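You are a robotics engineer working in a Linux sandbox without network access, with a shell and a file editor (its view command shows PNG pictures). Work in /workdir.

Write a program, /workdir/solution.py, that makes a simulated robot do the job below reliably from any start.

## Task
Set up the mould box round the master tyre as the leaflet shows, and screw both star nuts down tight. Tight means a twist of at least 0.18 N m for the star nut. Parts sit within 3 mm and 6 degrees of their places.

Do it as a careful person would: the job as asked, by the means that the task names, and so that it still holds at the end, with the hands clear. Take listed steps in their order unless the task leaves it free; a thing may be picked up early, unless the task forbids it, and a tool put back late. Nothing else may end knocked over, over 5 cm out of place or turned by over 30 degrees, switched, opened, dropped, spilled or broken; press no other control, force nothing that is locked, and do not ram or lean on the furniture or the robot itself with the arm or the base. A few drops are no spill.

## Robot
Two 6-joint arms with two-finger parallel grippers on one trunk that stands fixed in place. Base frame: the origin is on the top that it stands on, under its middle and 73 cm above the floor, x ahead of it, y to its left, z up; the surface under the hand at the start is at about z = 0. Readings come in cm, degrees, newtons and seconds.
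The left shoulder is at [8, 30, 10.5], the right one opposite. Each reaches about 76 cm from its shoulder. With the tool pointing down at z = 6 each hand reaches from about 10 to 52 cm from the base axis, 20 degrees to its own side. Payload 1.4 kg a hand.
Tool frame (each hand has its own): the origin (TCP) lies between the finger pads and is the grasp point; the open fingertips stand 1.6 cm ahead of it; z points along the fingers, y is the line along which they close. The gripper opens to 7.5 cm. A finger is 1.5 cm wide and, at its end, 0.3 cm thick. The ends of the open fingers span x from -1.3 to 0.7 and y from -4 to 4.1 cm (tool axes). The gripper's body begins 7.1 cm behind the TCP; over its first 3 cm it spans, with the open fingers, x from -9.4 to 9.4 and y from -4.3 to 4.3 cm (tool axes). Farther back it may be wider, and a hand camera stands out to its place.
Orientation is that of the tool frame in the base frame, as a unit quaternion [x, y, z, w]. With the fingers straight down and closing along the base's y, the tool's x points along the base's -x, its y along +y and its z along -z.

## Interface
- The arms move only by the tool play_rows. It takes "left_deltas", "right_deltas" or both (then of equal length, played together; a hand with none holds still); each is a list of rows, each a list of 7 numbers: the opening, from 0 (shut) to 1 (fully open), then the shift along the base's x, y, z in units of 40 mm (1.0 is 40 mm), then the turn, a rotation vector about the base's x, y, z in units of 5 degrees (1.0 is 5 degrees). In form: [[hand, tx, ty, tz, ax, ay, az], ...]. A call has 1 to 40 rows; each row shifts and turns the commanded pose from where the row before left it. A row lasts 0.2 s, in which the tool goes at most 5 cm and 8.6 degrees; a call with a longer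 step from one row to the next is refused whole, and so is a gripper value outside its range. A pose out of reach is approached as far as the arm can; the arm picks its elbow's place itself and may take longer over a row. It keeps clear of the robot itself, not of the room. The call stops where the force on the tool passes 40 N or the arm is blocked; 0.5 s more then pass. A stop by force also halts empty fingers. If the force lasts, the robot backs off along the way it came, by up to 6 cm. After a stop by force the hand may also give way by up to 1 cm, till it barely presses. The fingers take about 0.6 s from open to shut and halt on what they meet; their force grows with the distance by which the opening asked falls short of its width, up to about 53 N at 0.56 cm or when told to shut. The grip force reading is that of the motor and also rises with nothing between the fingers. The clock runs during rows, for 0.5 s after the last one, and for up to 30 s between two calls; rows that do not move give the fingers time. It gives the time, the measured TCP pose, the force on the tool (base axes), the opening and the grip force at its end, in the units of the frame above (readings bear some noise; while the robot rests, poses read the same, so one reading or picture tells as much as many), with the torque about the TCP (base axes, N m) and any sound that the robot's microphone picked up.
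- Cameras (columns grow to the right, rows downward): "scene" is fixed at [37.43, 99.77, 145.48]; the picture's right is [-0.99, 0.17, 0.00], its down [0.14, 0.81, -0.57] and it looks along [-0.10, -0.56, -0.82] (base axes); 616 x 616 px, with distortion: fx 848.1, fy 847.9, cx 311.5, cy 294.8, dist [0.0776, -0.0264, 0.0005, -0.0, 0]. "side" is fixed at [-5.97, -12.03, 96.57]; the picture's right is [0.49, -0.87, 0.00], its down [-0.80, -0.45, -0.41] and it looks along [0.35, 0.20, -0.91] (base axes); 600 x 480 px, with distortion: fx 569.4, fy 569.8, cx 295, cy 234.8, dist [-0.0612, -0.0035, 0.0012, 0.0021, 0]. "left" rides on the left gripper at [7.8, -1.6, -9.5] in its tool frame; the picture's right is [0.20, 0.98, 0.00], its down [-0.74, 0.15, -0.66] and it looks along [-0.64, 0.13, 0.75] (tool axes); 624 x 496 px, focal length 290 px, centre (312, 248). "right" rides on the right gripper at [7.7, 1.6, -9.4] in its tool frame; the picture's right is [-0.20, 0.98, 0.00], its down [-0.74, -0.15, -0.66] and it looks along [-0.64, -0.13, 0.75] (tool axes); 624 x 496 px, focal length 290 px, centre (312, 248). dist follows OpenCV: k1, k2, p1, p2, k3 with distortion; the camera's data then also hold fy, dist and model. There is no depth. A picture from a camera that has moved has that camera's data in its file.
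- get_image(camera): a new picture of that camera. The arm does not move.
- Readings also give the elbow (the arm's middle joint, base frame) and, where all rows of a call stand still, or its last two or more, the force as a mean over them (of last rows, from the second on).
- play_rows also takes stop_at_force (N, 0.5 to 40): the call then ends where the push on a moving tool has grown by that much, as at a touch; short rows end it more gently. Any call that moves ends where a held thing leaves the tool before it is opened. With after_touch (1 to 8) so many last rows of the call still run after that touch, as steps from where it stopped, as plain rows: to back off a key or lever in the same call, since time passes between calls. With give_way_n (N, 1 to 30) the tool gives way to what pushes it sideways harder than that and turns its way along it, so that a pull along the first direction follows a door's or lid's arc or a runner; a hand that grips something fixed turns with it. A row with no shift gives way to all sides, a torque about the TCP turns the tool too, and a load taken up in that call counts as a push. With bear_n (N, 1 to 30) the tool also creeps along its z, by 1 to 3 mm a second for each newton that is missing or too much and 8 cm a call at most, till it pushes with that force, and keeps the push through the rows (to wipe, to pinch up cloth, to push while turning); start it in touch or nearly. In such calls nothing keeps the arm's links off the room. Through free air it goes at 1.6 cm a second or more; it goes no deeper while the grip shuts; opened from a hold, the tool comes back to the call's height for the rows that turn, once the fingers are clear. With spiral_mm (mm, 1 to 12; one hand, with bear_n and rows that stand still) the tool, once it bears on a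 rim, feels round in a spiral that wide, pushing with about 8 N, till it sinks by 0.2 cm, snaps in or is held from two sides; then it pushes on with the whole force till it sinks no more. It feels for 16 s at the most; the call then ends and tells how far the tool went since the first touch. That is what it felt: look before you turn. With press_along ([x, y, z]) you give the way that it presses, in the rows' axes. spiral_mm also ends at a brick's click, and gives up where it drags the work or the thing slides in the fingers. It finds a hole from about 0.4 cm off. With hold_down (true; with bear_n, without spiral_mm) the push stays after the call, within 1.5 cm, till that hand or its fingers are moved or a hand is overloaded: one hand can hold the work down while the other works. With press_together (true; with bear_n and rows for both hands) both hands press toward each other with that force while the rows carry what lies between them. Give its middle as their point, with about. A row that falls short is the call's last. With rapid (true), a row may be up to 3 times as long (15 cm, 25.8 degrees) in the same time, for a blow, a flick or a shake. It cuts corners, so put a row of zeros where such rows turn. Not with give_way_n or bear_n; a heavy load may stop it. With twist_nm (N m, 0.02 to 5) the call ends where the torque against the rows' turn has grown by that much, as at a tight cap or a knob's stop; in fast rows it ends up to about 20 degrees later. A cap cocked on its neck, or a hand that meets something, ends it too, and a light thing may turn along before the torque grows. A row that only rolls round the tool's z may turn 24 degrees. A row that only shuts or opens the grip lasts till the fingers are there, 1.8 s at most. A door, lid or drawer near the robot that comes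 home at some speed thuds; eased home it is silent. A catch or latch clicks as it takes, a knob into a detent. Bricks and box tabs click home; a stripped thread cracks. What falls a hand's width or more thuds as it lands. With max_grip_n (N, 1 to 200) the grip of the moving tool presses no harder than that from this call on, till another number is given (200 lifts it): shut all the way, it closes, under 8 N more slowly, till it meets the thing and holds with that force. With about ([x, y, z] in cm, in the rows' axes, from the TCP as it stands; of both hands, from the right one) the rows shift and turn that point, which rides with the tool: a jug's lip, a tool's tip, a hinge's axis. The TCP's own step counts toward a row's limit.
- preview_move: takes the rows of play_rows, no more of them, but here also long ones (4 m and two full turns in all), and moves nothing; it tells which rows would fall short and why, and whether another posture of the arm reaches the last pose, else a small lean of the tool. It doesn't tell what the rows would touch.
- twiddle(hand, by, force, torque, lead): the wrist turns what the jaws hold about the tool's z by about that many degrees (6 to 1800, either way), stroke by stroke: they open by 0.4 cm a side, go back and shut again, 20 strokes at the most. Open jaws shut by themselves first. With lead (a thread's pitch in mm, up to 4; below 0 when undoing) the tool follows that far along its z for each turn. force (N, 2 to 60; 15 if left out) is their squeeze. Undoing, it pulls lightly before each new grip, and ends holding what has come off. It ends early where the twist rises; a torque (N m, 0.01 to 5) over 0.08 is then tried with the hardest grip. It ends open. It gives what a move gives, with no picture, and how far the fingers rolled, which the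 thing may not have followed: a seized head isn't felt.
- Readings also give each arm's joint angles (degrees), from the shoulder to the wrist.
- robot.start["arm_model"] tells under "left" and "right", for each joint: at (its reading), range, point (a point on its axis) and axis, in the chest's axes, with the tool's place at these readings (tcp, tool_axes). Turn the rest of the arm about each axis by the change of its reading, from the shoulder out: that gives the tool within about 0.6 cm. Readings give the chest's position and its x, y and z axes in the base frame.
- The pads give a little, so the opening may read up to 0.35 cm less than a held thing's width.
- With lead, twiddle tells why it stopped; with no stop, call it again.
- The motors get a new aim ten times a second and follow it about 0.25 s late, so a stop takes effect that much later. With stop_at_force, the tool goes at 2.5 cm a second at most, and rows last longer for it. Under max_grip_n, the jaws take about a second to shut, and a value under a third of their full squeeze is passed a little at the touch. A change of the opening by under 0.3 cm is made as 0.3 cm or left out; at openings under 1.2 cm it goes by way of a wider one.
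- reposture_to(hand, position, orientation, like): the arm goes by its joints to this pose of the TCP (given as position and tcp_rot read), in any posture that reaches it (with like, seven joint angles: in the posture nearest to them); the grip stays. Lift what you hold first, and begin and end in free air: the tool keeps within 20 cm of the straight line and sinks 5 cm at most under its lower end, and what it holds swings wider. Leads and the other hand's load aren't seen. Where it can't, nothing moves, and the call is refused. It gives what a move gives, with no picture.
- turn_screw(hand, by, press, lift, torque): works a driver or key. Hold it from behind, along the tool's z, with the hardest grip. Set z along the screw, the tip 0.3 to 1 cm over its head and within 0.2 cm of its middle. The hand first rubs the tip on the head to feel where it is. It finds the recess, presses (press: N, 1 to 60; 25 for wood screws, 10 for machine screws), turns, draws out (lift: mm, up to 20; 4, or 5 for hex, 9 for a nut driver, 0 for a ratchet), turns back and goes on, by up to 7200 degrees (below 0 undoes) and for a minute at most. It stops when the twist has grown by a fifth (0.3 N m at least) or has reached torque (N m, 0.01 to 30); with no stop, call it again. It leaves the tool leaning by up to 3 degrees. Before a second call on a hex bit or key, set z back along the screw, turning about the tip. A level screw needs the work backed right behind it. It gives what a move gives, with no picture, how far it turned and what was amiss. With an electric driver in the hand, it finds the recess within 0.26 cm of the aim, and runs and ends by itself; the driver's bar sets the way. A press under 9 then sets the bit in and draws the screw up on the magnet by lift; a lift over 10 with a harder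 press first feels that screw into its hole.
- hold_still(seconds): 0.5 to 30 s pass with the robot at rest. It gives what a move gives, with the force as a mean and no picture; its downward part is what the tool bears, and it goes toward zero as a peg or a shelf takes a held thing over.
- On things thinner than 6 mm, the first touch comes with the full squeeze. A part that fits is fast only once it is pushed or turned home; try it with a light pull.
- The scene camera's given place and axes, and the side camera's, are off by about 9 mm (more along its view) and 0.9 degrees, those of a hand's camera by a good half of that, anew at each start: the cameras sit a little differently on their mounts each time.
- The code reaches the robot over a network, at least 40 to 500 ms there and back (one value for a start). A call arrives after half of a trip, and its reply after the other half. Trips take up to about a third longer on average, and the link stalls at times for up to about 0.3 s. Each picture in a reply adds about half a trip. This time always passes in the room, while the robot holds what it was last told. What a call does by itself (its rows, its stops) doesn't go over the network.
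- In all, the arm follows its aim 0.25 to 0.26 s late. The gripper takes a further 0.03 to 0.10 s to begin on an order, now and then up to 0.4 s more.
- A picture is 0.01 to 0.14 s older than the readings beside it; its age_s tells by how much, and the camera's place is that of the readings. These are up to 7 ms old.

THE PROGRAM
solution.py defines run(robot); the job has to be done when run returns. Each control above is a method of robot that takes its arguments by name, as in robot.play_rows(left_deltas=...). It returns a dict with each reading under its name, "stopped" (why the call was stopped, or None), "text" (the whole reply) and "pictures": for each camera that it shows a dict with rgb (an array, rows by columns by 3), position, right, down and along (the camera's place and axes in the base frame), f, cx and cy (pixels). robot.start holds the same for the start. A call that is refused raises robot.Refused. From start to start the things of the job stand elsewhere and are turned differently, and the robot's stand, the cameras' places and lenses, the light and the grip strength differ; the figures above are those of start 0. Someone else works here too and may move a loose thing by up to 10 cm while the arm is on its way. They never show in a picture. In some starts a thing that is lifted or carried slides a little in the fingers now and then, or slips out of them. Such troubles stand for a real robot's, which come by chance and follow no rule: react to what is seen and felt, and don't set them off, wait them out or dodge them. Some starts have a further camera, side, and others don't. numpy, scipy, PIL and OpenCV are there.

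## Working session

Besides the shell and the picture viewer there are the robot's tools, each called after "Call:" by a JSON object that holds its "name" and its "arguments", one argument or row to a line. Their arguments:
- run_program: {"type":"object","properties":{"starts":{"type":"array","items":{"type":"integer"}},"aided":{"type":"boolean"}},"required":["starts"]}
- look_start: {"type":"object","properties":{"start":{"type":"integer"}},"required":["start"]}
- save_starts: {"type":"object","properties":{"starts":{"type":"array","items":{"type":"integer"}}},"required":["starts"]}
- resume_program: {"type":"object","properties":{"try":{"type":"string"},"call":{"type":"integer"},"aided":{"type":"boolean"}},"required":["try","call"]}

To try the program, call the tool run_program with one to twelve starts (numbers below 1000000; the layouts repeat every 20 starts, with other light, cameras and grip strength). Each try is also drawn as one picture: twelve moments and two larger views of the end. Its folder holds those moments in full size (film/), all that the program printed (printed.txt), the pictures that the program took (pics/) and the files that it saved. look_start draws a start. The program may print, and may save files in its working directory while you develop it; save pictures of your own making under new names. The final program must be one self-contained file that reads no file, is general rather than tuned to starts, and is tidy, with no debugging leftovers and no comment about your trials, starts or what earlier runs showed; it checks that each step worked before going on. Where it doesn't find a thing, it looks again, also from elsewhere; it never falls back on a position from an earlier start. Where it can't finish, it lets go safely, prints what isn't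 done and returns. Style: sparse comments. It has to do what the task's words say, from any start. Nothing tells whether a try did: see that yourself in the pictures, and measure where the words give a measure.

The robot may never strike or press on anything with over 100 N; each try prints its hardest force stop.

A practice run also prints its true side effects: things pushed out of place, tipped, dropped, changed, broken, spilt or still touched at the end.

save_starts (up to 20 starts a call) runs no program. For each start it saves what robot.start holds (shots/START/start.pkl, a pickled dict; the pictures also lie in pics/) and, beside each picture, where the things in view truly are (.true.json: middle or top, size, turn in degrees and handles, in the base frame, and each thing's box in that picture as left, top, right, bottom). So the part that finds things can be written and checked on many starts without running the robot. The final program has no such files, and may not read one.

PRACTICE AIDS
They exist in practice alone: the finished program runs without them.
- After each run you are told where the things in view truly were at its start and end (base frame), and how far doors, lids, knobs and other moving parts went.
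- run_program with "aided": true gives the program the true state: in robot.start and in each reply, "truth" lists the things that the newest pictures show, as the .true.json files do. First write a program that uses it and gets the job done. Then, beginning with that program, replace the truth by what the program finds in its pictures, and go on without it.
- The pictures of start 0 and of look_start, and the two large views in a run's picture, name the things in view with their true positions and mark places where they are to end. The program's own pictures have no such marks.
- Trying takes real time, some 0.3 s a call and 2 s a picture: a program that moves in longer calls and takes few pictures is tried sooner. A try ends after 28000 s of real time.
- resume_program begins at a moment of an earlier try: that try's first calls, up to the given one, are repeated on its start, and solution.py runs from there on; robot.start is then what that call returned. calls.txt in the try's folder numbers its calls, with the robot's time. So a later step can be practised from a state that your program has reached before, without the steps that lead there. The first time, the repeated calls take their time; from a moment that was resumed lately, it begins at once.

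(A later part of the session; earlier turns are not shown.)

```bash
cd /workdir; wc -l src/* dev/*.py; cat src/10_geo.py src/20_shapes.py src/25_models.py
```

```text
   142 src/10_geo.py
   114 src/20_shapes.py
   118 src/25_models.py
   201 src/30_vision.py
   221 src/35_parts.py
   275 src/40_arm.py
   110 src/50_plan.py
   218 src/60_bench.py
   351 src/70_job.py
    28 dev/a1.py
    26 dev/a2.py
    71 dev/a3.py
    21 dev/a4.py
    37 dev/a5.py
    38 dev/a6.py
    27 dev/base0.py
    14 dev/c1.py
    33 dev/c2.py
    23 dev/d1.py
    18 dev/d2.py
    24 dev/e1.py
    10 dev/e2.py
    19 dev/e3.py
     8 dev/e4.py
    52 dev/ed.py
    59 dev/exp.py
    23 dev/exp2.py
    33 dev/f1.py
    61 dev/f2.py
   120 dev/h.py
    35 dev/k1.py
    26 dev/k2.py
    53 dev/kin.py
    31 dev/kin0.py
    21 dev/lib.py
    16 dev/mont.py
     7 dev/n1.py
    14 dev/n2.py
    21 dev/n3.py
    24 dev/off.py
    25 dev/p1.py
    43 dev/pf.py
    26 dev/pf2.py
    19 dev/pf3.py
    13 dev/rep.py
    10 dev/steps.py
     5 dev/t1.py
     8 dev/t2.py
    15 dev/t3.py
    20 dev/t4.py
   114 dev/trace_.py
    11 dev/turns.py
    11 dev/v.py
    11 dev/z0.py
  3074 total
"""Builds the mould box round the master tyre and screws both star nuts down.

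Lengths are in cm. Poses are 4 x 4 matrices in the board's frame: its origin lies on the
table under the middle of the base plate, and y runs along the plate toward the long walls.
The hand cameras find that frame in every picture, which also calibrates the arms.
"""
import collections
import contextlib
import copy
import functools
import itertools

import cv2
import numpy as np
from scipy.spatial import ConvexHull
from scipy.spatial.transform import Rotation


class Trouble(Exception):
    """A step did not work."""


class NoWay(Trouble):
    """There is no free way to a pose."""


# ---------------------------------------------------------------- poses

def frame(rot=np.eye(3), at=(0, 0, 0)):
    pose = np.eye(4)
    pose[:3, :3], pose[:3, 3] = rot, at
    return pose


def shift(x=0.0, y=0.0, z=0.0):
    return frame(at=(x, y, z))


def turn(axis, degrees):
    i, j = {'x': (1, 2), 'y': (2, 0), 'z': (0, 1)}[axis]
    c, s = np.cos(np.radians(degrees)), np.sin(np.radians(degrees))
    pose = np.eye(4)
    pose[i, i], pose[i, j], pose[j, i], pose[j, j] = c, -s, s, c
    return pose


def inv(pose):
    return frame(pose[:3, :3].T, -pose[:3, :3].T @ pose[:3, 3])


def nudge(step):
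    """The pose for a shift (cm) and a rotation vector (degrees)."""
    return frame(cv2.Rodrigues(np.radians(np.asarray(step[3:], float)))[0], step[:3])


def offset(pose):
    return np.r_[pose[:3, 3], Rotation.from_matrix(pose[:3, :3]).as_rotvec(degrees=True)]


def apart(a, b):
    """Distance and angle between two poses."""
    step = offset(inv(a) @ b)
    return np.linalg.norm(step[:3]), np.linalg.norm(step[3:])


def blend(a, b, share):
    return a @ nudge(offset(inv(a) @ b) * share)


def carry(pose, points):
    return np.asarray(points) @ pose[:3, :3].T + pose[:3, 3]


def carry_all(poses, points):
    return points @ poses[..., :3, :3].swapaxes(-1, -2) + poses[..., None, :3, 3]


def about(point, move):
    return shift(*point) @ move @ shift(*-np.asarray(point))


def swing(a, b):
    """The least turn that takes one direction to another."""
    axis = np.cross(a, b)
    return nudge(np.r_[0, 0, 0, unit(axis) * np.degrees(np.arctan2(np.linalg.norm(axis), np.dot(a, b)))])


def unit(v):
    return v / (np.linalg.norm(v, axis=-1, keepdims=True) + 1e-12)


def spread(*sigmas):
    return np.diag(np.square(np.array(sigmas, float)))


STILL, DOWN, UP = np.eye(4), turn('y', 180), np.array([0.0, 0, 1])


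def pointing(yaw, lean):
    """Fingers down, turned by yaw and leaning away from the hand's camera."""
    return turn('z', yaw) @ turn('y', -lean) @ DOWN


# ---------------------------------------------------------------- kinematics

JOINT_LOW = np.array([-148.0, -88, 20, -88, 2, -118])
JOINT_HIGH = np.array([173.0, 118, 175, 88, 178, 118])
UPPER_ARM, FOREARM, WRIST, HAND = 26.4, (24.5, 0, 6.0), 7.4, (-4.4, 0, -16.63)


def links(side, q):
    """Frames of shoulder, elbow, wrist, hand joint and tool; side is 1 (left) or -1."""
    shoulder = shift(6, 30 * side, 10.5) @ turn('z', -side * q[0]) @ shift(2) @ turn('y', q[1])
    elbow = shoulder @ shift(z=UPPER_ARM) @ turn('y', q[2] - 90)
    wrist = elbow @ shift(*FOREARM) @ turn('y', q[3] - 90)
    hand = wrist @ shift(z=-WRIST) @ turn('x', side * (q[4] - 90))
    return shoulder, elbow, wrist, hand, hand @ turn('z', side * q[5]) @ shift(*HAND) @ DOWN


def solve_joints(side, tool):
    """Joint angles for a pose or a stack of poses; NaN where out of reach."""
    rot = tool[..., :3, :3] @ DOWN[:3, :3]
    x, y, z = np.moveaxis(tool[..., :3, 3] - rot @ HAND - (6, 30 * side, 10.5), -1, 0)
    heading = np.arctan2(y, x)
    cos, sin = np.cos(heading)[..., None], np.sin(heading)[..., None]
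    forward, across = cos * rot[..., 0, :] + sin * rot[..., 1, :], cos * rot[..., 1, :] - sin * rot[..., 0, :]
    pitch = np.arctan2(forward[..., 2], rot[..., 2, 2])
    ahead, up = np.hypot(x, y) - 2 + WRIST * np.sin(pitch), z + WRIST * np.cos(pitch)
    a, b, c = UPPER_ARM, np.linalg.norm(FOREARM), np.hypot(ahead, up)
    with np.errstate(invalid='ignore', divide='ignore'):
        shoulder = np.arctan2(ahead, up) - np.arccos((a * a + c * c - b * b) / (2 * a * c))
        elbow = np.pi - np.arccos((a * a + b * b - c * c) / (2 * a * b)) + np.arctan2(FOREARM[2], FOREARM[0])
    sway, roll = np.arcsin(np.clip(-across[..., 2], -1, 1)), np.arctan2(across[..., 0], across[..., 1])
    joints = -side * heading, shoulder, elbow, pitch - shoulder - elbow + np.pi, np.pi / 2 + side * sway, side * roll
    return np.degrees(np.stack(joints, -1))


def joint_room(joints):
    """Degrees to the nearest joint limit."""
    return np.nan_to_num(np.minimum(joints - JOINT_LOW, JOINT_HIGH - joints).min(-1), nan=-90.0)


# ---------------------------------------------------------------- shapes

def box(half_x, half_y, low, high, x=0.0, y=0.0):
    return np.array(list(itertools.product((x - half_x, x + half_x), (y - half_y, y + half_y), (low, high))))


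def ring(radius, z, x=0.0, y=0.0, count=24):
    a = 2 * np.pi * np.arange(count) / count
    radius = radius * 2 / (1 + np.cos(np.pi / count))
    return np.c_[x + radius * np.cos(a), y + radius * np.sin(a), np.full(count, z)]


def rod(radius, low, high, x=0.0, y=0.0, count=24):
    return np.r_[ring(radius, low, x, y, count), ring(radius, high, x, y, count)]


def along(a, b, step):
    count = max(1, round(np.linalg.norm(b - a) / step))
    return np.c_[a + np.outer((np.arange(count) + 0.5) / count, b - a), np.tile(unit(b - a), (count, 1))]


PLAIN, TONED, RULED = 0, 1, 2


def outline(corners, step, kind=PLAIN, facing=1):
    """Marks round a level polygon: point, direction, surface normal, outward direction, kind."""
    marks = np.vstack([along(a, b, step) for a, b in zip(corners, np.roll(corners, -1, 0))])
    normal = np.tile((0.0, 0, facing), (len(marks), 1))
    return np.c_[marks, normal, np.cross(marks[:, 3:], (0, 0, 1)), np.full(len(marks), kind)]


def oblong(half_x, half_y, z, x=0.0, y=0.0):
    return box(half_x, half_y, z, z, x, y)[[0, 4, 6, 2]]


class Shape:
    """Convex blocks with marks on their faces.

    The edges of the drawn blocks are looked for in pictures, the solid ones only hide and
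    obstruct. tone is the change of colour on crossing the outline inward.
    """

    def __init__(self, drawn=(), solid=(), marks=(), tone=None, step=0.2, grain=0.6, sunk=0.02, rims=TONED, sharp=0.5):
        hulls = [ConvexHull(block) for block in (*drawn, *solid)]
        faces = [np.unique(hull.equations.round(5), axis=0) for hull in hulls]
        self.blocks = [hull.points[hull.vertices] for hull in hulls]
        self.planes = np.vstack(faces)
        self.starts = np.cumsum([0] + [len(f) for f in faces[:-1]])
        self.marks, self.sunk = np.vstack([np.zeros((0, 13)), *marks]), sunk
        self.tone = None if tone is None else unit(np.array(tone, np.float32))
        self.rims, self.sharp = PLAIN if tone is None else rims, sharp
        edges = np.vstack([np.zeros((0, 12)), *(self._edges(hull, step) for hull in hulls[:len(drawn)])])
        wedge = 0.01 * unit(edges[:, 6:9] - edges[:, 9:12])
        bare = np.minimum(self.depth(edges[:, :3] + wedge), self.depth(edges[:, :3] - wedge)) > 1e-5
        self.edges = edges[bare]
        points = np.vstack([*self.blocks, *(self._edges(hull, grain)[:, :3] for hull in hulls)])
        self.points = points[np.unique(np.round(points * 3 / grain), axis=0, return_index=True)[1]]
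        self.corners = points[ConvexHull(np.vstack(self.blocks)).vertices]
        self.middle = (points.min(0) + points.max(0)) / 2
        self.radius = np.linalg.norm(points - self.middle, axis=1).max()

    @staticmethod
    def _edges(hull, step):
        rows, normals = [], hull.equations[:, :3]
        for i, corners in enumerate(hull.simplices):
            for k, j in enumerate(hull.neighbors[i]):
                if j > i and normals[i] @ normals[j] < 0.9999:
                    line = along(*hull.points[np.delete(corners, k)], step)
                    rows.append(np.c_[line, np.tile(np.r_[normals[i], normals[j]], (len(line), 1))])
        return np.vstack(rows)

    def depth(self, points):
        """How far points lie outside, at the least; below zero inside."""
        heights = points @ self.planes[:, :3].T + self.planes[:, 3]
        return np.maximum.reduceat(heights, self.starts, axis=1).min(1, initial=np.inf)

    def first_hit(self, eye, points, pad=0.0):
        """Where the rays from the eye meet the shape, as a share of the way to the points."""
        slope = (points - eye) @ self.planes[:, :3].T
        with np.errstate(divide='ignore', invalid='ignore'):
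            share = (pad - self.planes[:, 3] - self.planes[:, :3] @ eye) / slope
        enter = np.maximum.reduceat(np.where(slope < 0, share, -np.inf), self.starts, axis=1)
        leave = np.minimum.reduceat(np.where(slope >= 0, share, np.inf), self.starts, axis=1)
        return np.where((enter < leave) & (enter > 0), enter, np.inf).min(1, initial=np.inf)

    def seen_from(self, eye):
        """Visible edges as rows of point, direction, outward direction and kind."""
        point, first, second = self.edges[:, :3], self.edges[:, 6:9], self.edges[:, 9:12]
        sight = unit(eye - point)
        a, b = (first * sight).sum(1), (second * sight).sum(1)
        rim = (a > 0) != (b > 0)
        crease = (np.minimum(a, b) > 0.12) & ((first * second).sum(1) < self.sharp)
        edges = np.c_[self.edges[:, :6], unit(first + second), rim * self.rims][rim | crease]
        marks = self.marks[(unit(eye - self.marks[:, :3]) * self.marks[:, 6:9]).sum(1) > 0.2]
        hit = self.first_hit(eye, edges[:, :3] + 0.04 * edges[:, 6:9])
        edges[hit < np.inf, 9] = PLAIN
        clear = self.first_hit(eye, marks[:, :3] + self.sunk * marks[:, 6:9]) > 0.998
        return np.r_[edges[hit > 0.998], np.delete(marks[clear], (6, 7, 8), 1)]


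def gap(these, those, enough=4.0):
    """The least distance between two lists of (shape, pose), up to enough."""
    least = enough
    for (a, at_a), (b, at_b) in itertools.product(these, those):
        b_in_a = inv(at_a) @ at_b
        if np.linalg.norm(carry(b_in_a, b.middle) - a.middle) < a.radius + b.radius + least:
            for one, other, move in ((a, b, b_in_a), (b, a, inv(b_in_a))):
                points = carry(move, other.points)
                near = np.linalg.norm(points - one.middle, axis=1) < one.radius + max(least, 0)
                if near.any():
                    least = min(least, one.depth(points[near]).min())
    return least


# ---------------------------------------------------------------- the things of the job

MAT_TOP, PLATE_TOP, STUD_TOP, STUD_Y = 0.9, 2.7, 8.8, 7.2
GROOVE_X, GROOVE_Y, GROOVE_FLOOR = 3.7, 5.3, 1.9
RACK_X, RACK_TOP, RACK_SLOTS, LONG_RACK_Y, SHORT_RACK_Y = 5.8, 2.65, (2.55, 9.05), 22.0, -30.5
WALL_HEIGHT = 4.8
COLLAR_TOP, PIN_TOP, REST_TOP, BAR_THICK = 3.2, 4.55, 1.77, 0.71


def moved_marks(pose, marks):
    turned = marks[:, 3:12].reshape(-1, 3) @ pose[:3, :3].T
    return np.c_[carry(pose, marks[:, :3]), turned.reshape(-1, 9), marks[:, 12]]


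def make_board(plate=STILL, mat=True):
    """The base plate at a pose and the mat with its racks; either may be left out."""
    drawn, solid, marks = [], [], []
    if plate is not None:
        drawn += [carry(plate, rod(0.29, PLATE_TOP, STUD_TOP - 0.1, y=y, count=12)) for y in (STUD_Y, -STUD_Y)]
        solid += [carry(plate, block) for block in (box(5.8, 8.8, MAT_TOP, PLATE_TOP), rod(0.39, PLATE_TOP, PIN_TOP, count=8),
                                                    rod(0.8, PLATE_TOP, COLLAR_TOP, count=8))]
        grooves = [outline(oblong(GROOVE_X + side, GROOVE_Y + side, PLATE_TOP), 0.45) for side in (0.335, -0.335)]
        marks += [moved_marks(plate, np.vstack([outline(oblong(5.81, 8.81, PLATE_TOP), 0.35, TONED), *grooves]))]
    if mat:
        for half, y in ((7.01, LONG_RACK_Y), (4.3, SHORT_RACK_Y)):
            solid += [box(5.27, half, MAT_TOP, RACK_TOP, RACK_X, y)]
            marks += [outline(oblong(5.27, half, RACK_TOP, RACK_X, y), 0.45, TONED)]
        solid += [box(0.4, 1.7, MAT_TOP, REST_TOP, x, -18.5) for x in (0.53, 9.53)]
        marks += [outline(oblong(16, 38, MAT_TOP), 1.5)]
        marks += [np.r_[x, y, MAT_TOP, direction, 0, 0, 1, 0, 0, 0, RULED] for i in range(-7, 8) for j in range(-18, 19)
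                  for x, y, direction in ((2 * i, 2 * j + 1, (0, 1, 0)), (2 * i + 1, 2 * j, (1, 0, 0)))]
    return Shape(drawn, solid, marks, tone=(0.8, 0.5, 0.3), step=0.4, rims=PLAIN)


def make_nut(core=1.15, lobe=0.335, reach=1.01, hub=0.71, waist=-0.3, bore=0.31):
    lobes = [rod(lobe, waist, 0.8, x, y, 12) for y, x, _ in unit(ring(1, 0, count=6)) * reach]
    return Shape(drawn=[rod(core, waist, 0.8), *lobes], solid=[rod(hub, -0.8, waist, count=12)],
                 marks=[outline(ring(bore, 0.8, count=16), 1), outline(ring(bore, -0.8, count=12), 1, facing=-1),
                        outline(ring(hub, -0.8), 1, facing=-1)],
                 tone=(-0.4, -0.75, -0.5), step=0.15)


def make_tyre(radius=2.295, inner=1.335, hub=0.455, bore=0.41):
    return Shape(drawn=[rod(radius, -0.85, 0.85, count=48)],
                 marks=[outline(ring(r, z * up, count=n), 1, facing=up) for up in (1, -1)
                        for r, z, n in ((inner, 0.85, 32), (bore, hub, 16))],
                 tone=(-0.3, -0.75, -0.6), step=0.3, sunk=0.45)


def make_bar(thick=BAR_THICK, foot=0.85, neck=1.53, under=2.28, rim=1.7, top=2.38, bore=0.36, lip=1.46):
    funnel = [np.r_[ring(foot, thick, count=32), ring(neck, under, count=32)], rod(rim, under, top, count=32)]
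    return Shape(drawn=[box(8.4, 1.9, 0, thick), *funnel],
                 marks=[*(outline(ring(bore, thick, x, count=16), 1) for x in (STUD_Y, -STUD_Y)),
                        outline(ring(lip, top), 1)],
                 tone=(-0.75, -0.3, 0.55), step=0.3)


# Cuts through a finger: height, span along x and thickness.
FINGER_TIP = [(1.612, -0.502, 0.543, 0.258), (0.923, -1.162, 0.614, 0.335), (-0.338, -2.166, 0.584, 0.58),
              (-1.139, -2.666, 0.604, 0.716)]
FINGER_FACE = [(-3.4, -3.367, 0.6, 1.668)]
FINGER_ROOT = [(-3.2, -5.1, 0.65, 1.65), (-4.7, -7.5, 1.0, 2.4), (-5.3, -9.4, 1.2, 2.6), (-6.9, -9.4, 1.2, 2.7)]
RAIL_BLOCK = box(5.1, 4.4, -9, -6.3, -4.5)


def finger_blocks(side, sections, gape=0.0):
    cuts = [box((front - back) / 2, thick / 2, z, z, (front + back) / 2, side * (thick + gape) / 2)
            for z, back, front, thick in sections]
    return [np.r_[a, b] for a, b in zip(cuts, cuts[1:])]


def make_jaws(width):
    blocks = [block for side in (1, -1) for block in finger_blocks(side, FINGER_TIP + FINGER_FACE, width)]
    jaws = Shape(drawn=blocks, tone=(-1, -1, -1), step=0.12)
    jaws.edges = jaws.edges[(jaws.edges[:, 0] > -2.9) & (jaws.edges[:, 2] > -3.3)]
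    return jaws


def make_palm(side):
    boom = np.r_[box(0.6, 0.6, -13, -11.5, -2), box(0.6, 0.6, -12, -10.6, 8, -1.6 * side)]
    return Shape(solid=[RAIL_BLOCK, rod(3.0, -19, -9, -4.4, count=8),
                        box(1.5, 2.0, -11.2, -9, -8), boom, box(1.5, 1.5, -12.4, -9.55, 8.7, -1.7 * side)], grain=1.5)


def make_wall(half, tone=None, thick=0.3, height=2.4, inset=0.1, drop=0.1):
    block = np.r_[box(half, thick, drop - height, height - drop), box(half - inset, thick - inset, -height, height)]
    return Shape(drawn=[block], tone=tone, step=0.15, grain=0.4, sharp=0.8)


def make_leaflet(depth=19.3, height=26.5, half=21.0):
    return Shape(drawn=[np.r_[box(depth / 2, half, 0, 0, depth / 2), box(0.1, half, height, height, depth)]],
                 tone=(0.7, 0.4, 0.6), step=0.8, grain=2.0)


BOARD, PLATE, MAT = make_board(), make_board(mat=False), make_board(None)
NUT, TYRE, BAR, LEAFLET = make_nut(), make_tyre(), make_bar(), make_leaflet()
LONG_WALL, SHORT_WALL = make_wall(5.6), make_wall(3.35, (0.4, -0.4, -0.8))
GROUND = Shape(solid=[box(16, 38, -1, MAT_TOP), box(70, 90, -5, 0)], grain=3.0)
SUPPLIES = Shape(solid=[box(10, 20, 0, 17, 33, y) for y in (57, -57)], grain=3.0)
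ROOM = Shape(solid=[box(45, 2, 0, 60, -5, -60), box(2, 60, 0, 60, 40)], grain=30.0)
MOUNTS = Shape(solid=[rod(5.5, 0, 17, 6, y, 8) for y in (30, -30)] + [rod(6, 0, 20, count=8)], grain=3.0)
LIMBS = [Shape(solid=[block], grain=3.0) for block in (rod(3.8, 0, 29, count=8), box(16, 4, -3, 10, 11), box(6, 3.5, -11, 3, 3))]
FINGERS = {side: Shape(solid=finger_blocks(side, FINGER_TIP + FINGER_ROOT), grain=0.4) for side in (1, -1)}
PALMS, RAIL = {side: make_palm(side) for side in (1, -1)}, Shape(solid=[RAIL_BLOCK], grain=3.0)


def fingers(tool, width):
    return [(FINGERS[s], tool @ shift(y=s * width / 2)) for s in (1, -1)]


def gripper(side, tool, width):
    return fingers(tool, width) + [(PALMS[side], tool)]


def ground_under(points):
    return MAT_TOP * (abs(points[..., :2]) < (16, 38)).all(-1)
```

```bash
cd /workdir; cat src/30_vision.py
```

```text
# ---------------------------------------------------------------- seeing

class Shot:
    """A picture, the camera's pose and the parts of the robot that block the view."""

    def __init__(self, picture, camera, blockers):
        self.rgb = np.asarray(picture['rgb'])
        self.focal, self.centre = picture['f'], np.array([picture['cx'], picture['cy']]) - 0.5
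        self.size = np.array(self.rgb.shape[1::-1])
        self.camera, self.blockers, self.located, self.mat = camera, blockers, False, None
        level = np.median(self.rgb[:self.size[1] // 2, :, 1]) + 5
        self.image = cv2.GaussianBlur(self.rgb.astype(np.float32) * np.float32(100 / level), (0, 0), 0.7)

    def project(self, points):
        local = carry(inv(self.camera), points)
        return local[..., :2] / np.maximum(local[..., 2:], 0.3) * self.focal + self.centre

    def meet(self, pixel, height):
        """Where the ray through a pixel comes down to a height."""
        ray = self.camera[:3, :3] @ np.r_[(pixel - self.centre) / self.focal, 1]
        return self.camera[:3, 3] + ray * (height - self.camera[2, 3]) / ray[2] if ray[2] < -0.2 else None

    def inside(self, pixels, border=3):
        return ((pixels > border) & (pixels < self.size - 1 - border)).all(-1)

    def sample(self, pixels, image=None):
        pixels = pixels.astype(np.float32)
        return cv2.remap(self.image if image is None else image, pixels[..., 0], pixels[..., 1],
                         cv2.INTER_LINEAR, borderMode=cv2.BORDER_REPLICATE)

    def unhidden(self, points, things, pad=0.08):
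        clear, eye = np.ones(len(points), bool), self.camera[:3, 3]
        for shape, pose in things:
            back = inv(pose)
            start, ends = carry(back, eye), carry(back, points)
            rays = unit(ends - start)
            aside = np.linalg.norm(np.cross(rays, shape.middle - start), axis=1)
            near = clear & (aside < shape.radius + pad)
            if near.any():
                clear[near] = shape.first_hit(start, ends[near] - 2.5 * pad * rays[near], pad) > 1
        return clear

    def mat_colour(self, things):
        points = np.array([(x, y, MAT_TOP + 0.05) for x in range(-15, 16, 2) for y in range(-37, 38, 2)])
        points = points[self.inside(self.project(points))]
        points = points[self.unhidden(points, [*things, *self.blockers], 0.4)]
        return np.median(self.sample(self.project(points)[None], self.rgb)[0], 0) if len(points) > 25 else None

    def hues(self):
        """Red, blue and brightness against the mat's colour."""
        ratio = np.log((cv2.GaussianBlur(self.rgb.astype(np.float32), (0, 0), 0.8) + 2) / (self.mat + 2))
        return ratio[..., 0] - ratio[..., 1], ratio[..., 2] - ratio[..., 1], ratio.mean(2)

    def cover(self, things, grow=3):
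        """The pixels that the things take up."""
        mask = np.zeros(self.rgb.shape[:2], np.uint8)
        for shape, pose in things:
            for block in shape.blocks:
                points = carry(pose, block)
                depth = carry(inv(self.camera), points)[:, 2] - 0.5
                front, back = points[depth > 0, None], points[depth <= 0]
                share = depth[depth > 0, None] / (depth[depth > 0, None] - depth[depth <= 0])
                points = np.r_[front[:, 0], (front + share[..., None] * (back - front)).reshape(-1, 3)]
                if len(points):
                    cv2.fillConvexPoly(mask, cv2.convexHull(self.project(points).round().astype(np.int32)), 1)
        return cv2.dilate(mask, np.ones((2 * grow + 1,) * 2, np.uint8)) > 0

    def edges(self, shape, pose, things):
        """The edges of the shape that show in this picture, in its own frame."""
        edges = shape.seen_from(carry(inv(pose), self.camera[:3, 3]))
        edges = edges[self.inside(self.project(carry(pose, edges[:, :3])))]
        return edges[self.unhidden(carry(pose, edges[:, :3]), [*things, *self.blockers])]

    def normals(self, edges, pose):
        points = carry(pose, edges[:, :3])
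        pixels = self.project(points)
        run = unit(self.project(points + 0.01 * edges[:, 3:6] @ pose[:3, :3].T) - pixels)
        normal = run[:, ::-1] * (1, -1)
        outward = self.project(points + 0.01 * edges[:, 6:9] @ pose[:3, :3].T) - pixels
        return pixels, normal * np.where((outward * normal).sum(1) < 0, -1, 1)[:, None]

    def match(self, edges, pose, tone, reach):
        """Searches across each edge; gives the pixel found, the normal and whether there was one."""
        pixels, normal = self.normals(edges, pose)
        steps = np.arange(-reach - 2.5, reach + 2.6, 0.5)
        lines = pixels[:, None] + steps[:, None] * normal[:, None]
        run = (normal[:, ::-1] * (1, -1))[:, None]
        colour = sum(self.sample(lines + k * run) for k in (-1.2, 0, 1.2)) / 3
        change = colour[:, 3:-5] - colour[:, 5:-3]
        strength = np.linalg.norm(change, axis=2)
        least = np.full(len(edges), 4.0)
        if tone is not None:
            strength[(edges[:, 9:] == TONED) & (change @ tone < 0.15 * strength)] = 0
        ruled = edges[:, 9] == RULED
        if ruled.any():
            grey = sum(self.sample(lines[ruled] + k * run[ruled]) for k in np.arange(-6, 6.1, 1.2)).mean(2) / 11
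            strength[ruled] = (grey[:, 4:-4] - np.maximum(grey[:, 8:], grey[:, :-8])) * (np.ptp(grey, axis=1) < 18)[:, None]
            least[ruled] = 0.9 if reach < 5 else np.inf
        a, b, c, steps = strength[:, :-2], strength[:, 1:-1], strength[:, 2:], steps[5:-5]
        merit = ((b > a) & (b >= c)) * np.sqrt(np.maximum(b, 0)) * np.exp(-0.6 * (steps / reach) ** 2)
        best = np.arange(len(edges)), merit.argmax(1)
        across = steps[best[1]] + 0.25 * (a[best] - c[best]) / np.minimum(a[best] - 2 * b[best] + c[best], -1e-6)
        return pixels + across[:, None] * normal, normal, (merit[best] > 0) & (b[best] > least)


class Fit:
    """Fits a shape's pose to pictures. Its doubt (6 x 6) is about the guess, in the pivot's axes."""

    def __init__(self, shape, guess, pivot, doubt, shots, things=()):
        self.shape, self.pivot, self.doubt, self.shots, self.things = shape, pivot, doubt, shots, things
        self.anchor = inv(pivot) @ guess

    def pose_at(self, step):
        return self.pivot @ nudge(step) @ self.anchor

    def scatter(self, count, blur, keep=4):
        """Tries many poses within the doubt and gives the steps whose outline suits best."""
        shot, random = self.shots[0], np.random.default_rng(len(self.shots[0].rgb) + count)
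        guess = self.pose_at(np.zeros(6))
        edges = self.shape.seen_from(carry(inv(guess), shot.camera[:3, 3]))
        toned = self.shape.tone is not None
        edges = edges[edges[:, 9] == (TONED if toned else PLAIN)]
        edges = edges[::max(1, len(edges) // 80)]
        if len(edges) < 10:
            return []
        points = carry(self.anchor, edges[:, :3])
        ahead = points + 0.02 * edges[:, 3:6] @ self.anchor[:3, :3].T
        pixels, normal = shot.normals(edges, guess)
        run = shot.project(carry(self.pivot, ahead)) - pixels
        sense = np.sign((run[:, ::-1] * (1, -1) * normal).sum(1))
        grey = shot.image @ (self.shape.tone if toned else np.float32((0.3, 0.5, 0.8)))
        free = ~shot.cover(shot.blockers)
        free[[0, -1]], free[:, [0, -1]] = False, False
        slopes = np.dstack([cv2.Sobel(grey, cv2.CV_32F, *d) * free for d in ((1, 0), (0, 1))]) / 8
        root = np.linalg.cholesky(self.doubt)
        draws, scale = random.standard_normal((count, 6)), 0.3 * (300 / count) ** 0.2
        for width in (blur, blur * 0.7, blur * 0.5, blur * 0.3):
            field = cv2.GaussianBlur(slopes, (0, 0), width) * free[..., None] * np.float32(2.5 * width)
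            steps, merit = draws @ root.T, []
            for some in np.array_split(steps, len(steps) // 2000 + 1):
                rots = Rotation.from_rotvec(some[:, 3:], degrees=True).as_matrix().transpose(0, 2, 1)
                here, there = (shot.project(carry(self.pivot, p @ rots + some[:, None, :3])) for p in (points, ahead))
                slope = (shot.sample(here, field) * unit(there - here)[..., ::-1] * (-1, 1)).sum(2) * sense
                merit.append(((slope if toned else abs(slope)) / (abs(slope) + 35)).mean(1))
            order = np.argsort(0.002 * np.square(draws).sum(1) - np.concatenate(merit))
            draws = np.repeat(draws[order[:30]], 25, 0)
            draws, scale = draws + scale * random.standard_normal(draws.shape), scale * 0.55
        chosen, outlines = [], []
        for step in steps[order[:300]]:
            pixels = shot.project(carry(self.pivot @ nudge(step), points))
            if len(chosen) < keep and all(abs(pixels - other).mean() > blur / 2 for other in outlines):
                chosen.append(step)
                outlines.append(pixels)
        return chosen

    def refine(self, step, reaches):
        """Gives the step, its doubt, the share of the outline that was found and how much was."""
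        stiffness = np.linalg.inv(self.doubt)
        share, found, total = 0.0, 0, stiffness
        self.judged = 0
        for turn_no, reach in enumerate(reaches):
            pose = self.pose_at(step)
            if turn_no % 2 == 0:
                visible = [(shot, shot.edges(self.shape, pose, self.things)) for shot in self.shots]
            matches = [(shot, edges, *shot.match(edges, pose, self.shape.tone, reach))
                       for shot, edges in visible if len(edges)]
            if not matches:
                break
            good = np.concatenate([match[4] for match in matches])
            kinds = np.concatenate([match[1][:, 9] for match in matches])
            for scale in (reach / 2, reach / 3, reach / 4):
                slope, miss = (np.concatenate(part) for part in zip(*(self._misses(step, *m[:4]) for m in matches)))
                weight = good / (1 + (miss / scale) ** 2) ** 2 / (0.4 + scale) ** 2
                total = stiffness + slope.T @ (slope * weight[:, None])
                step = step - np.linalg.solve(total, stiffness @ step + slope.T @ (weight * miss))
            hits = good & (abs(miss) < 1.0)
            judged = kinds == (PLAIN if self.shape.tone is None else TONED)
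            share, found, self.judged = hits[judged].sum() / (judged.sum() + 3), int(hits.sum()), judged.sum()
        return step, np.linalg.inv(total), share, found

    def _misses(self, step, shot, edges, pixels, normal):
        arms = carry(self.anchor, edges[:, :3]) @ nudge(step)[:3, :3].T
        view = inv(shot.camera) @ self.pivot
        local = carry(view, arms + step[:3])
        flat = local[:, :2] / local[:, 2:]
        pull = np.c_[normal, -(normal * flat).sum(1)] * shot.focal / local[:, 2:] @ view[:3, :3]
        miss = ((flat * shot.focal + shot.centre - pixels) * normal).sum(1)
        return np.c_[pull, np.radians(np.cross(arms, pull))], miss

    def solve(self, count=0, blur=4.0, reaches=(5, 3.5, 2.5, 2, 1.5)):
        """With a count, that many poses are tried first."""
        starts = [np.zeros(6)] + (self.scatter(count, blur) if count else [])
        results = [self.refine(start, reaches) for start in starts]
        strain = [result[0] @ np.linalg.solve(self.doubt, result[0]) for result in results]
        best = np.argmax([result[3] * np.exp(-s / 200) for result, s in zip(results, strain)])
        self.step, self.left, self.share, self.found = results[best]
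        self.pose, self.strain = self.pose_at(self.step), strain[best]
        return self
```

```bash
cd /workdir; cat src/35_parts.py
```

```text
# ---------------------------------------------------------------- kinds of parts

Grasp = collections.namedtuple('Grasp', 'pose width cost')
# twins: turns that leave the shape as it is; rests: ways in which it lies; area: its range in a picture, in cm2
Kind = collections.namedtuple('Kind', 'name shape grasps twins rests colour area')
ON_SIDE, ON_END = turn('x', 90), turn('y', 90)
HALF_TURNS = [STILL, turn('z', 180), turn('x', 180), DOWN]


def pinches(spots, leans, width, axes=STILL, reach=0.56, floor=-np.inf):
    """Grasps along the y of axes. The fingers reach past spots of x, z and cost, but not below the floor."""
    grasps = []
    for (x, z, cost), lean in itertools.product(spots, leans):
        pose = shift(x, 0, z) @ pointing(0, lean) @ shift(z=reach - FINGER_TIP[0][0])
        lowest = carry(pose, FINGERS[1].corners)[:, 2].min()
        grasps.append(Grasp(axes @ shift(z=max(0, floor - lowest)) @ pose, width, cost))
    return grasps


def wall_grasps(half):
    faces = [(x, WALL_HEIGHT / 2 - depth, abs(x) / 2 + 1.5 * (1.4 - depth))
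             for x in (0, 0.8, -0.8, 1.4, -1.4, half - 1.3, 1.3 - half) for depth in (1.4, 1.0, 0.65)]
    rims = [(x, 0, 1 + abs(x) / 4) for x in (0, half / 2, -half / 2, half - 1.2, 1.2 - half)]
    return pinches(faces, range(-60, 61, 10), 0.6) + pinches(rims, range(-40, 41, 10), 4.8, ON_SIDE, floor=-0.22)


def nut_grasps():
    return [grasp for width, axes, cost in ((2.42, turn('z', 90), 0), (2.69, STILL, 1.5))
            for reach in (0.56, 0.15)
            for grasp in pinches([(0, 0.22, cost + 2 * (0.56 - reach))], range(-180, 180, 10), width, axes, reach)]


def bar_grasps():
    spots = [(x, 0.6, abs(x) / 2) for x in (0, 1.5, -1.5, 3, -3, 6, -6)]
    return pinches(spots, range(-30, 51, 10), 3.8, floor=0.1)


# Colours are given as red, blue and brightness against the mat's, on a logarithmic scale.

def is_dark(red, blue, bright):
    return (red > 0.07) & (red - blue > 0.1) & (red - blue < 0.5) & (bright < 0.05) | (bright < -1.3) & (abs(red - blue) < 0.6)


def is_cream(red, blue, bright):
    return (red > 0.1) & (red - blue > 0.27) & (red - blue < 0.58) & (bright > -0.25)


def is_orange(red, blue, bright):
    return (red - blue > 1.15) & (bright > -1.3)


def is_blue(red, blue, bright):
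    return (blue - red > 0.35) & (bright > -1.6)


def is_brass(red, blue, bright):
    return (red - blue > 0.55) & (bright > -1.0)


TYRES = Kind('tyre', TYRE, pinches([(0, 0, 0)], range(-90, 91, 10), 4.6),
             [turn('z', a) @ flip for a in range(0, 360, 20) for flip in (STILL, DOWN)], [STILL, ON_END], is_dark, (6, 30))
LONGS = Kind('long wall', LONG_WALL, wall_grasps(5.6), HALF_TURNS, [STILL, ON_SIDE, ON_END], is_cream, (7, 75))
SHORTS = Kind('short wall', SHORT_WALL, wall_grasps(3.35), HALF_TURNS, [STILL, ON_SIDE, ON_END], is_orange, (3, 45))
BARS = Kind('bar', BAR, bar_grasps(), HALF_TURNS[:2], [STILL, DOWN, ON_SIDE], is_blue, (8, 100))
NUTS = Kind('nut', NUT, nut_grasps(), [turn('z', a) for a in range(0, 360, 60)], [STILL, DOWN, ON_END], is_dark, (1.5, 9))


class Part:
    """A loose part. Its pose is None while it is lost, and in_hand is its pose in the tool that holds it."""

    def __init__(self, kind, pose=None):
        self.kind, self.shape, self.pose = kind, kind.shape, pose
        self.in_hand, self.grasp, self.last_seen, self.failures = None, None, None, []

    def clamped(self, in_hand):
        """The nearest pose in the tool that the finger pads allow."""
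        return nudge(offset(in_hand @ self.grasp.pose) * (1, 0, 1, 0, 1, 0)) @ inv(self.grasp.pose)

    def lose(self):
        self.last_seen = self.last_seen if self.pose is None else self.pose[:3, 3]
        self.pose, self.in_hand = None, None


class Seat:
    """A place for a part. On its way in, the part meets guides at the heights of the gates.

    It may be let go with one of the tilts, and then tips into place.
    """

    def __init__(self, kind, pose, gates=(), turns=(0,), tilts=()):
        self.kind, self.pose, self.gates, self.part = kind, pose, gates, None
        resting = np.array([pose @ turn('z', angle) @ twin for angle in turns for twin in kind.twins])
        self.variants, self.resting = np.vstack([resting @ turn('y', tilt) for tilt in (0, *tilts)]), len(resting)
        lowest = carry_all(self.variants, kind.shape.corners)[..., 2].min(1)
        self.variants[self.resting:, 2, 3] += lowest[0] - lowest[self.resting:]

    def move(self, by):
        self.pose, self.variants = by @ self.pose, by @ self.variants
        if self.part:
            self.part.pose = by @ self.part.pose

    def miss(self, pose):
        """Distance and angle by which a pose is off this seat."""
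        if self.kind in (TYRES, NUTS):
            upright = max(twin[2, 2] * pose[:3, 2] @ self.pose[:3, 2] for twin in self.kind.twins)
            return apart(self.pose, pose)[0], np.degrees(np.arccos(min(upright, 1)))
        return min((apart(self.pose @ twin, pose) for twin in self.kind.twins), key=lambda miss: miss[1])


def levelled(kind, pose):
    """The nearest pose in which the part rests squarely on something."""
    ups = [pose[:3, :3] @ (rest @ twin)[2, :3] for rest in kind.rests for twin in kind.twins]
    pose = about(pose[:3, 3], swing(max(ups, key=lambda up: up[2]), UP)) @ pose
    lowest = carry(pose, kind.shape.corners)[:, 2].min()
    rise = min((level - lowest for level in (ground_under(pose[:3, 3]), REST_TOP, RACK_TOP)), key=abs)
    return shift(z=rise if abs(rise) < 0.45 else 0) @ pose


def refit(shape, guesses, pivot, doubts, shots, things):
    """Fits within a tight doubt and within a loose one, which counts only where it is clearly better."""
    tight, loose = (Fit(shape, guess, pivot, spread(*doubt), shots, things).solve(count)
                    for guess, doubt, count in zip(guesses, doubts, (400, 3000)))
    return loose if loose.found > tight.found and loose.share > tight.share + 0.12 else tight


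# ---------------------------------------------------------------- finding a part from its colour

Blob = collections.namedtuple('Blob', 'shot where reach weight')
COMPASS = unit(ring(1, 0, count=16))[:, :2]


def find_blobs(shot, kind, scenery, known):
    """Patches of the kind's colour and size that the known things don't account for."""
    mask = kind.colour(*shot.hues)
    hidden = shot.cover([*shot.blockers, *scenery, *known])
    on_board = shot.cover([(BOARD, STILL)])
    if kind.colour is is_dark:
        mask &= ~on_board | (shot.hues[2] < -0.55)
    width = int(np.clip((0.9 if kind.colour is is_dark else 0.4) * shot.focal / shot.camera[2, 3], 3, 15)) | 1
    mask = (mask & ~hidden).astype(np.uint8)
    mask = cv2.morphologyEx(mask, cv2.MORPH_CLOSE, np.ones((3, 3), np.uint8))
    core = cv2.morphologyEx(mask, cv2.MORPH_OPEN, cv2.getStructuringElement(cv2.MORPH_ELLIPSE, (width, width)))
    count, labels = cv2.connectedComponents(mask & cv2.dilate(core, np.ones((3, 3), np.uint8)))
    hidden[:3], hidden[-3:], hidden[:, :3], hidden[:, -3:] = True, True, True, True
    blobs = []
    for label in range(1, count):
        pixels = np.argwhere(labels == label)[:, ::-1]
        where = shot.meet(pixels.mean(0), 1.6)
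        if where is None or (abs(where[:2] - (3, 0)) > (23, 56)).any():
            continue
        eye = carry(inv(shot.camera), where)
        area = len(pixels) * (eye[2] / shot.focal) ** 2 * unit(eye)[2]
        if kind.area[0] < area < kind.area[1]:
            extent = pixels @ COMPASS.T
            beyond = np.clip(pixels[extent.argmax(0)] + 4 * COMPASS, 0, shot.size - 1).round().astype(int)
            cut, near = (m[beyond[:, 1], beyond[:, 0]] for m in (hidden, on_board))
            blobs.append(Blob(shot, where, extent.max(0) + 0.3, np.where(cut, 0.03, np.where(near, 0.4, 1))))
    return blobs


def guess_poses(kind, blobs, rest, level, count=48, keep=3):
    """Poses near a way of resting, level or tilted, in which the part would fill these blobs."""
    random, corners = np.random.default_rng(0), kind.shape.corners
    corners, tilt = corners[random.permutation(len(corners))[:110]], 0 if level else 1
    poses = np.array([turn('z', random.uniform(0, 360)) @ nudge(random.normal(0, (0, 0, 0, 14, 14, 0)) * tilt) @ rest
                      for _ in range(count)])
    poses[:, :3, 3] = blobs[-1].where

    def misses(poses):
        points = carry_all(poses, corners)
        air = (points[..., 2] - ground_under(points)).min(1, keepdims=True)
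        rows = [air * np.where(air > 0, 1.0, 6.0)]
        for blob in blobs:
            over = (blob.shot.project(points) @ COMPASS.T).max(1) - blob.reach
            rows.append(over * np.where(over > 0, blob.weight, 1) / np.sqrt(1 + abs(over) / 2))
        return np.hstack(rows)

    def jogged(poses, steps):
        poses = poses.copy()
        spins = Rotation.from_rotvec(steps[:, 3:] * (tilt, tilt, 1) / kind.shape.radius)
        poses[:, :3, :3] = spins.as_matrix() @ poses[:, :3, :3]
        poses[:, :3, 3] += steps[:, :3]
        return poses

    for damping in np.geomspace(20, 2, 14):
        miss = misses(poses)
        slope = np.stack([misses(jogged(poses, np.tile(0.03 * e, (count, 1)))) - miss for e in np.eye(6)], 1) / 0.03
        steps = np.linalg.solve(slope @ slope.swapaxes(1, 2) + damping * np.eye(6), -slope @ miss[..., None])
        poses = jogged(poses, np.clip(steps[..., 0], -1.5, 1.5))
    chosen, apart_by = [], 50 if level else 18
    for pose in poses[np.argsort(np.square(misses(poses)).sum(1))]:
        if len(chosen) < keep and all(apart(pose, other @ twin)[1] > apart_by for other in chosen for twin in kind.twins):
            chosen.append(pose)
    return chosen


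def hub_is_wrong(pose, shot):
    """Whether a nut shows brass where it should not, or none where it should."""
    facing = unit(shot.camera[:3, 3] - pose[:3, 3]) @ pose[:3, 2]
    end = ring(0.52, 0.8 if facing > 0 else -0.8, count=12)
    brass = shot.sample(shot.project(carry(pose, end))[None], is_brass(*shot.hues).astype(np.float32)).mean()
    return abs(facing) > 0.3 and (brass > 0.4) != (facing < 0)


def fit_blobs(kind, blobs, things):
    """The best fit of the part's edges among the poses that would fill the blobs."""
    shots, best, best_merit = [blob.shot for blob in blobs[::-1]], None, -1
    spin = 20 / kind.shape.radius
    for level, doubt in ((True, (0.25, 0.25, 0.1, 0.5, 0.5, spin)), (False, (0.3, 0.3, 0.3, 7, 7, spin))):
        for pose in (pose for rest in kind.rests for pose in guess_poses(kind, blobs, rest, level)):
            pose = levelled(kind, pose) if level else pose
            fit = Fit(kind.shape, pose, shift(*pose[:3, 3]), spread(*doubt), shots, things).solve(300)
            merit = fit.found * (0.3 + fit.share) * (1.1 if level else 1)
            merit *= 0.5 if kind is NUTS and hub_is_wrong(fit.pose, shots[0]) else 1
            if merit > best_merit:
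                best, best_merit = fit, merit
    return best
```

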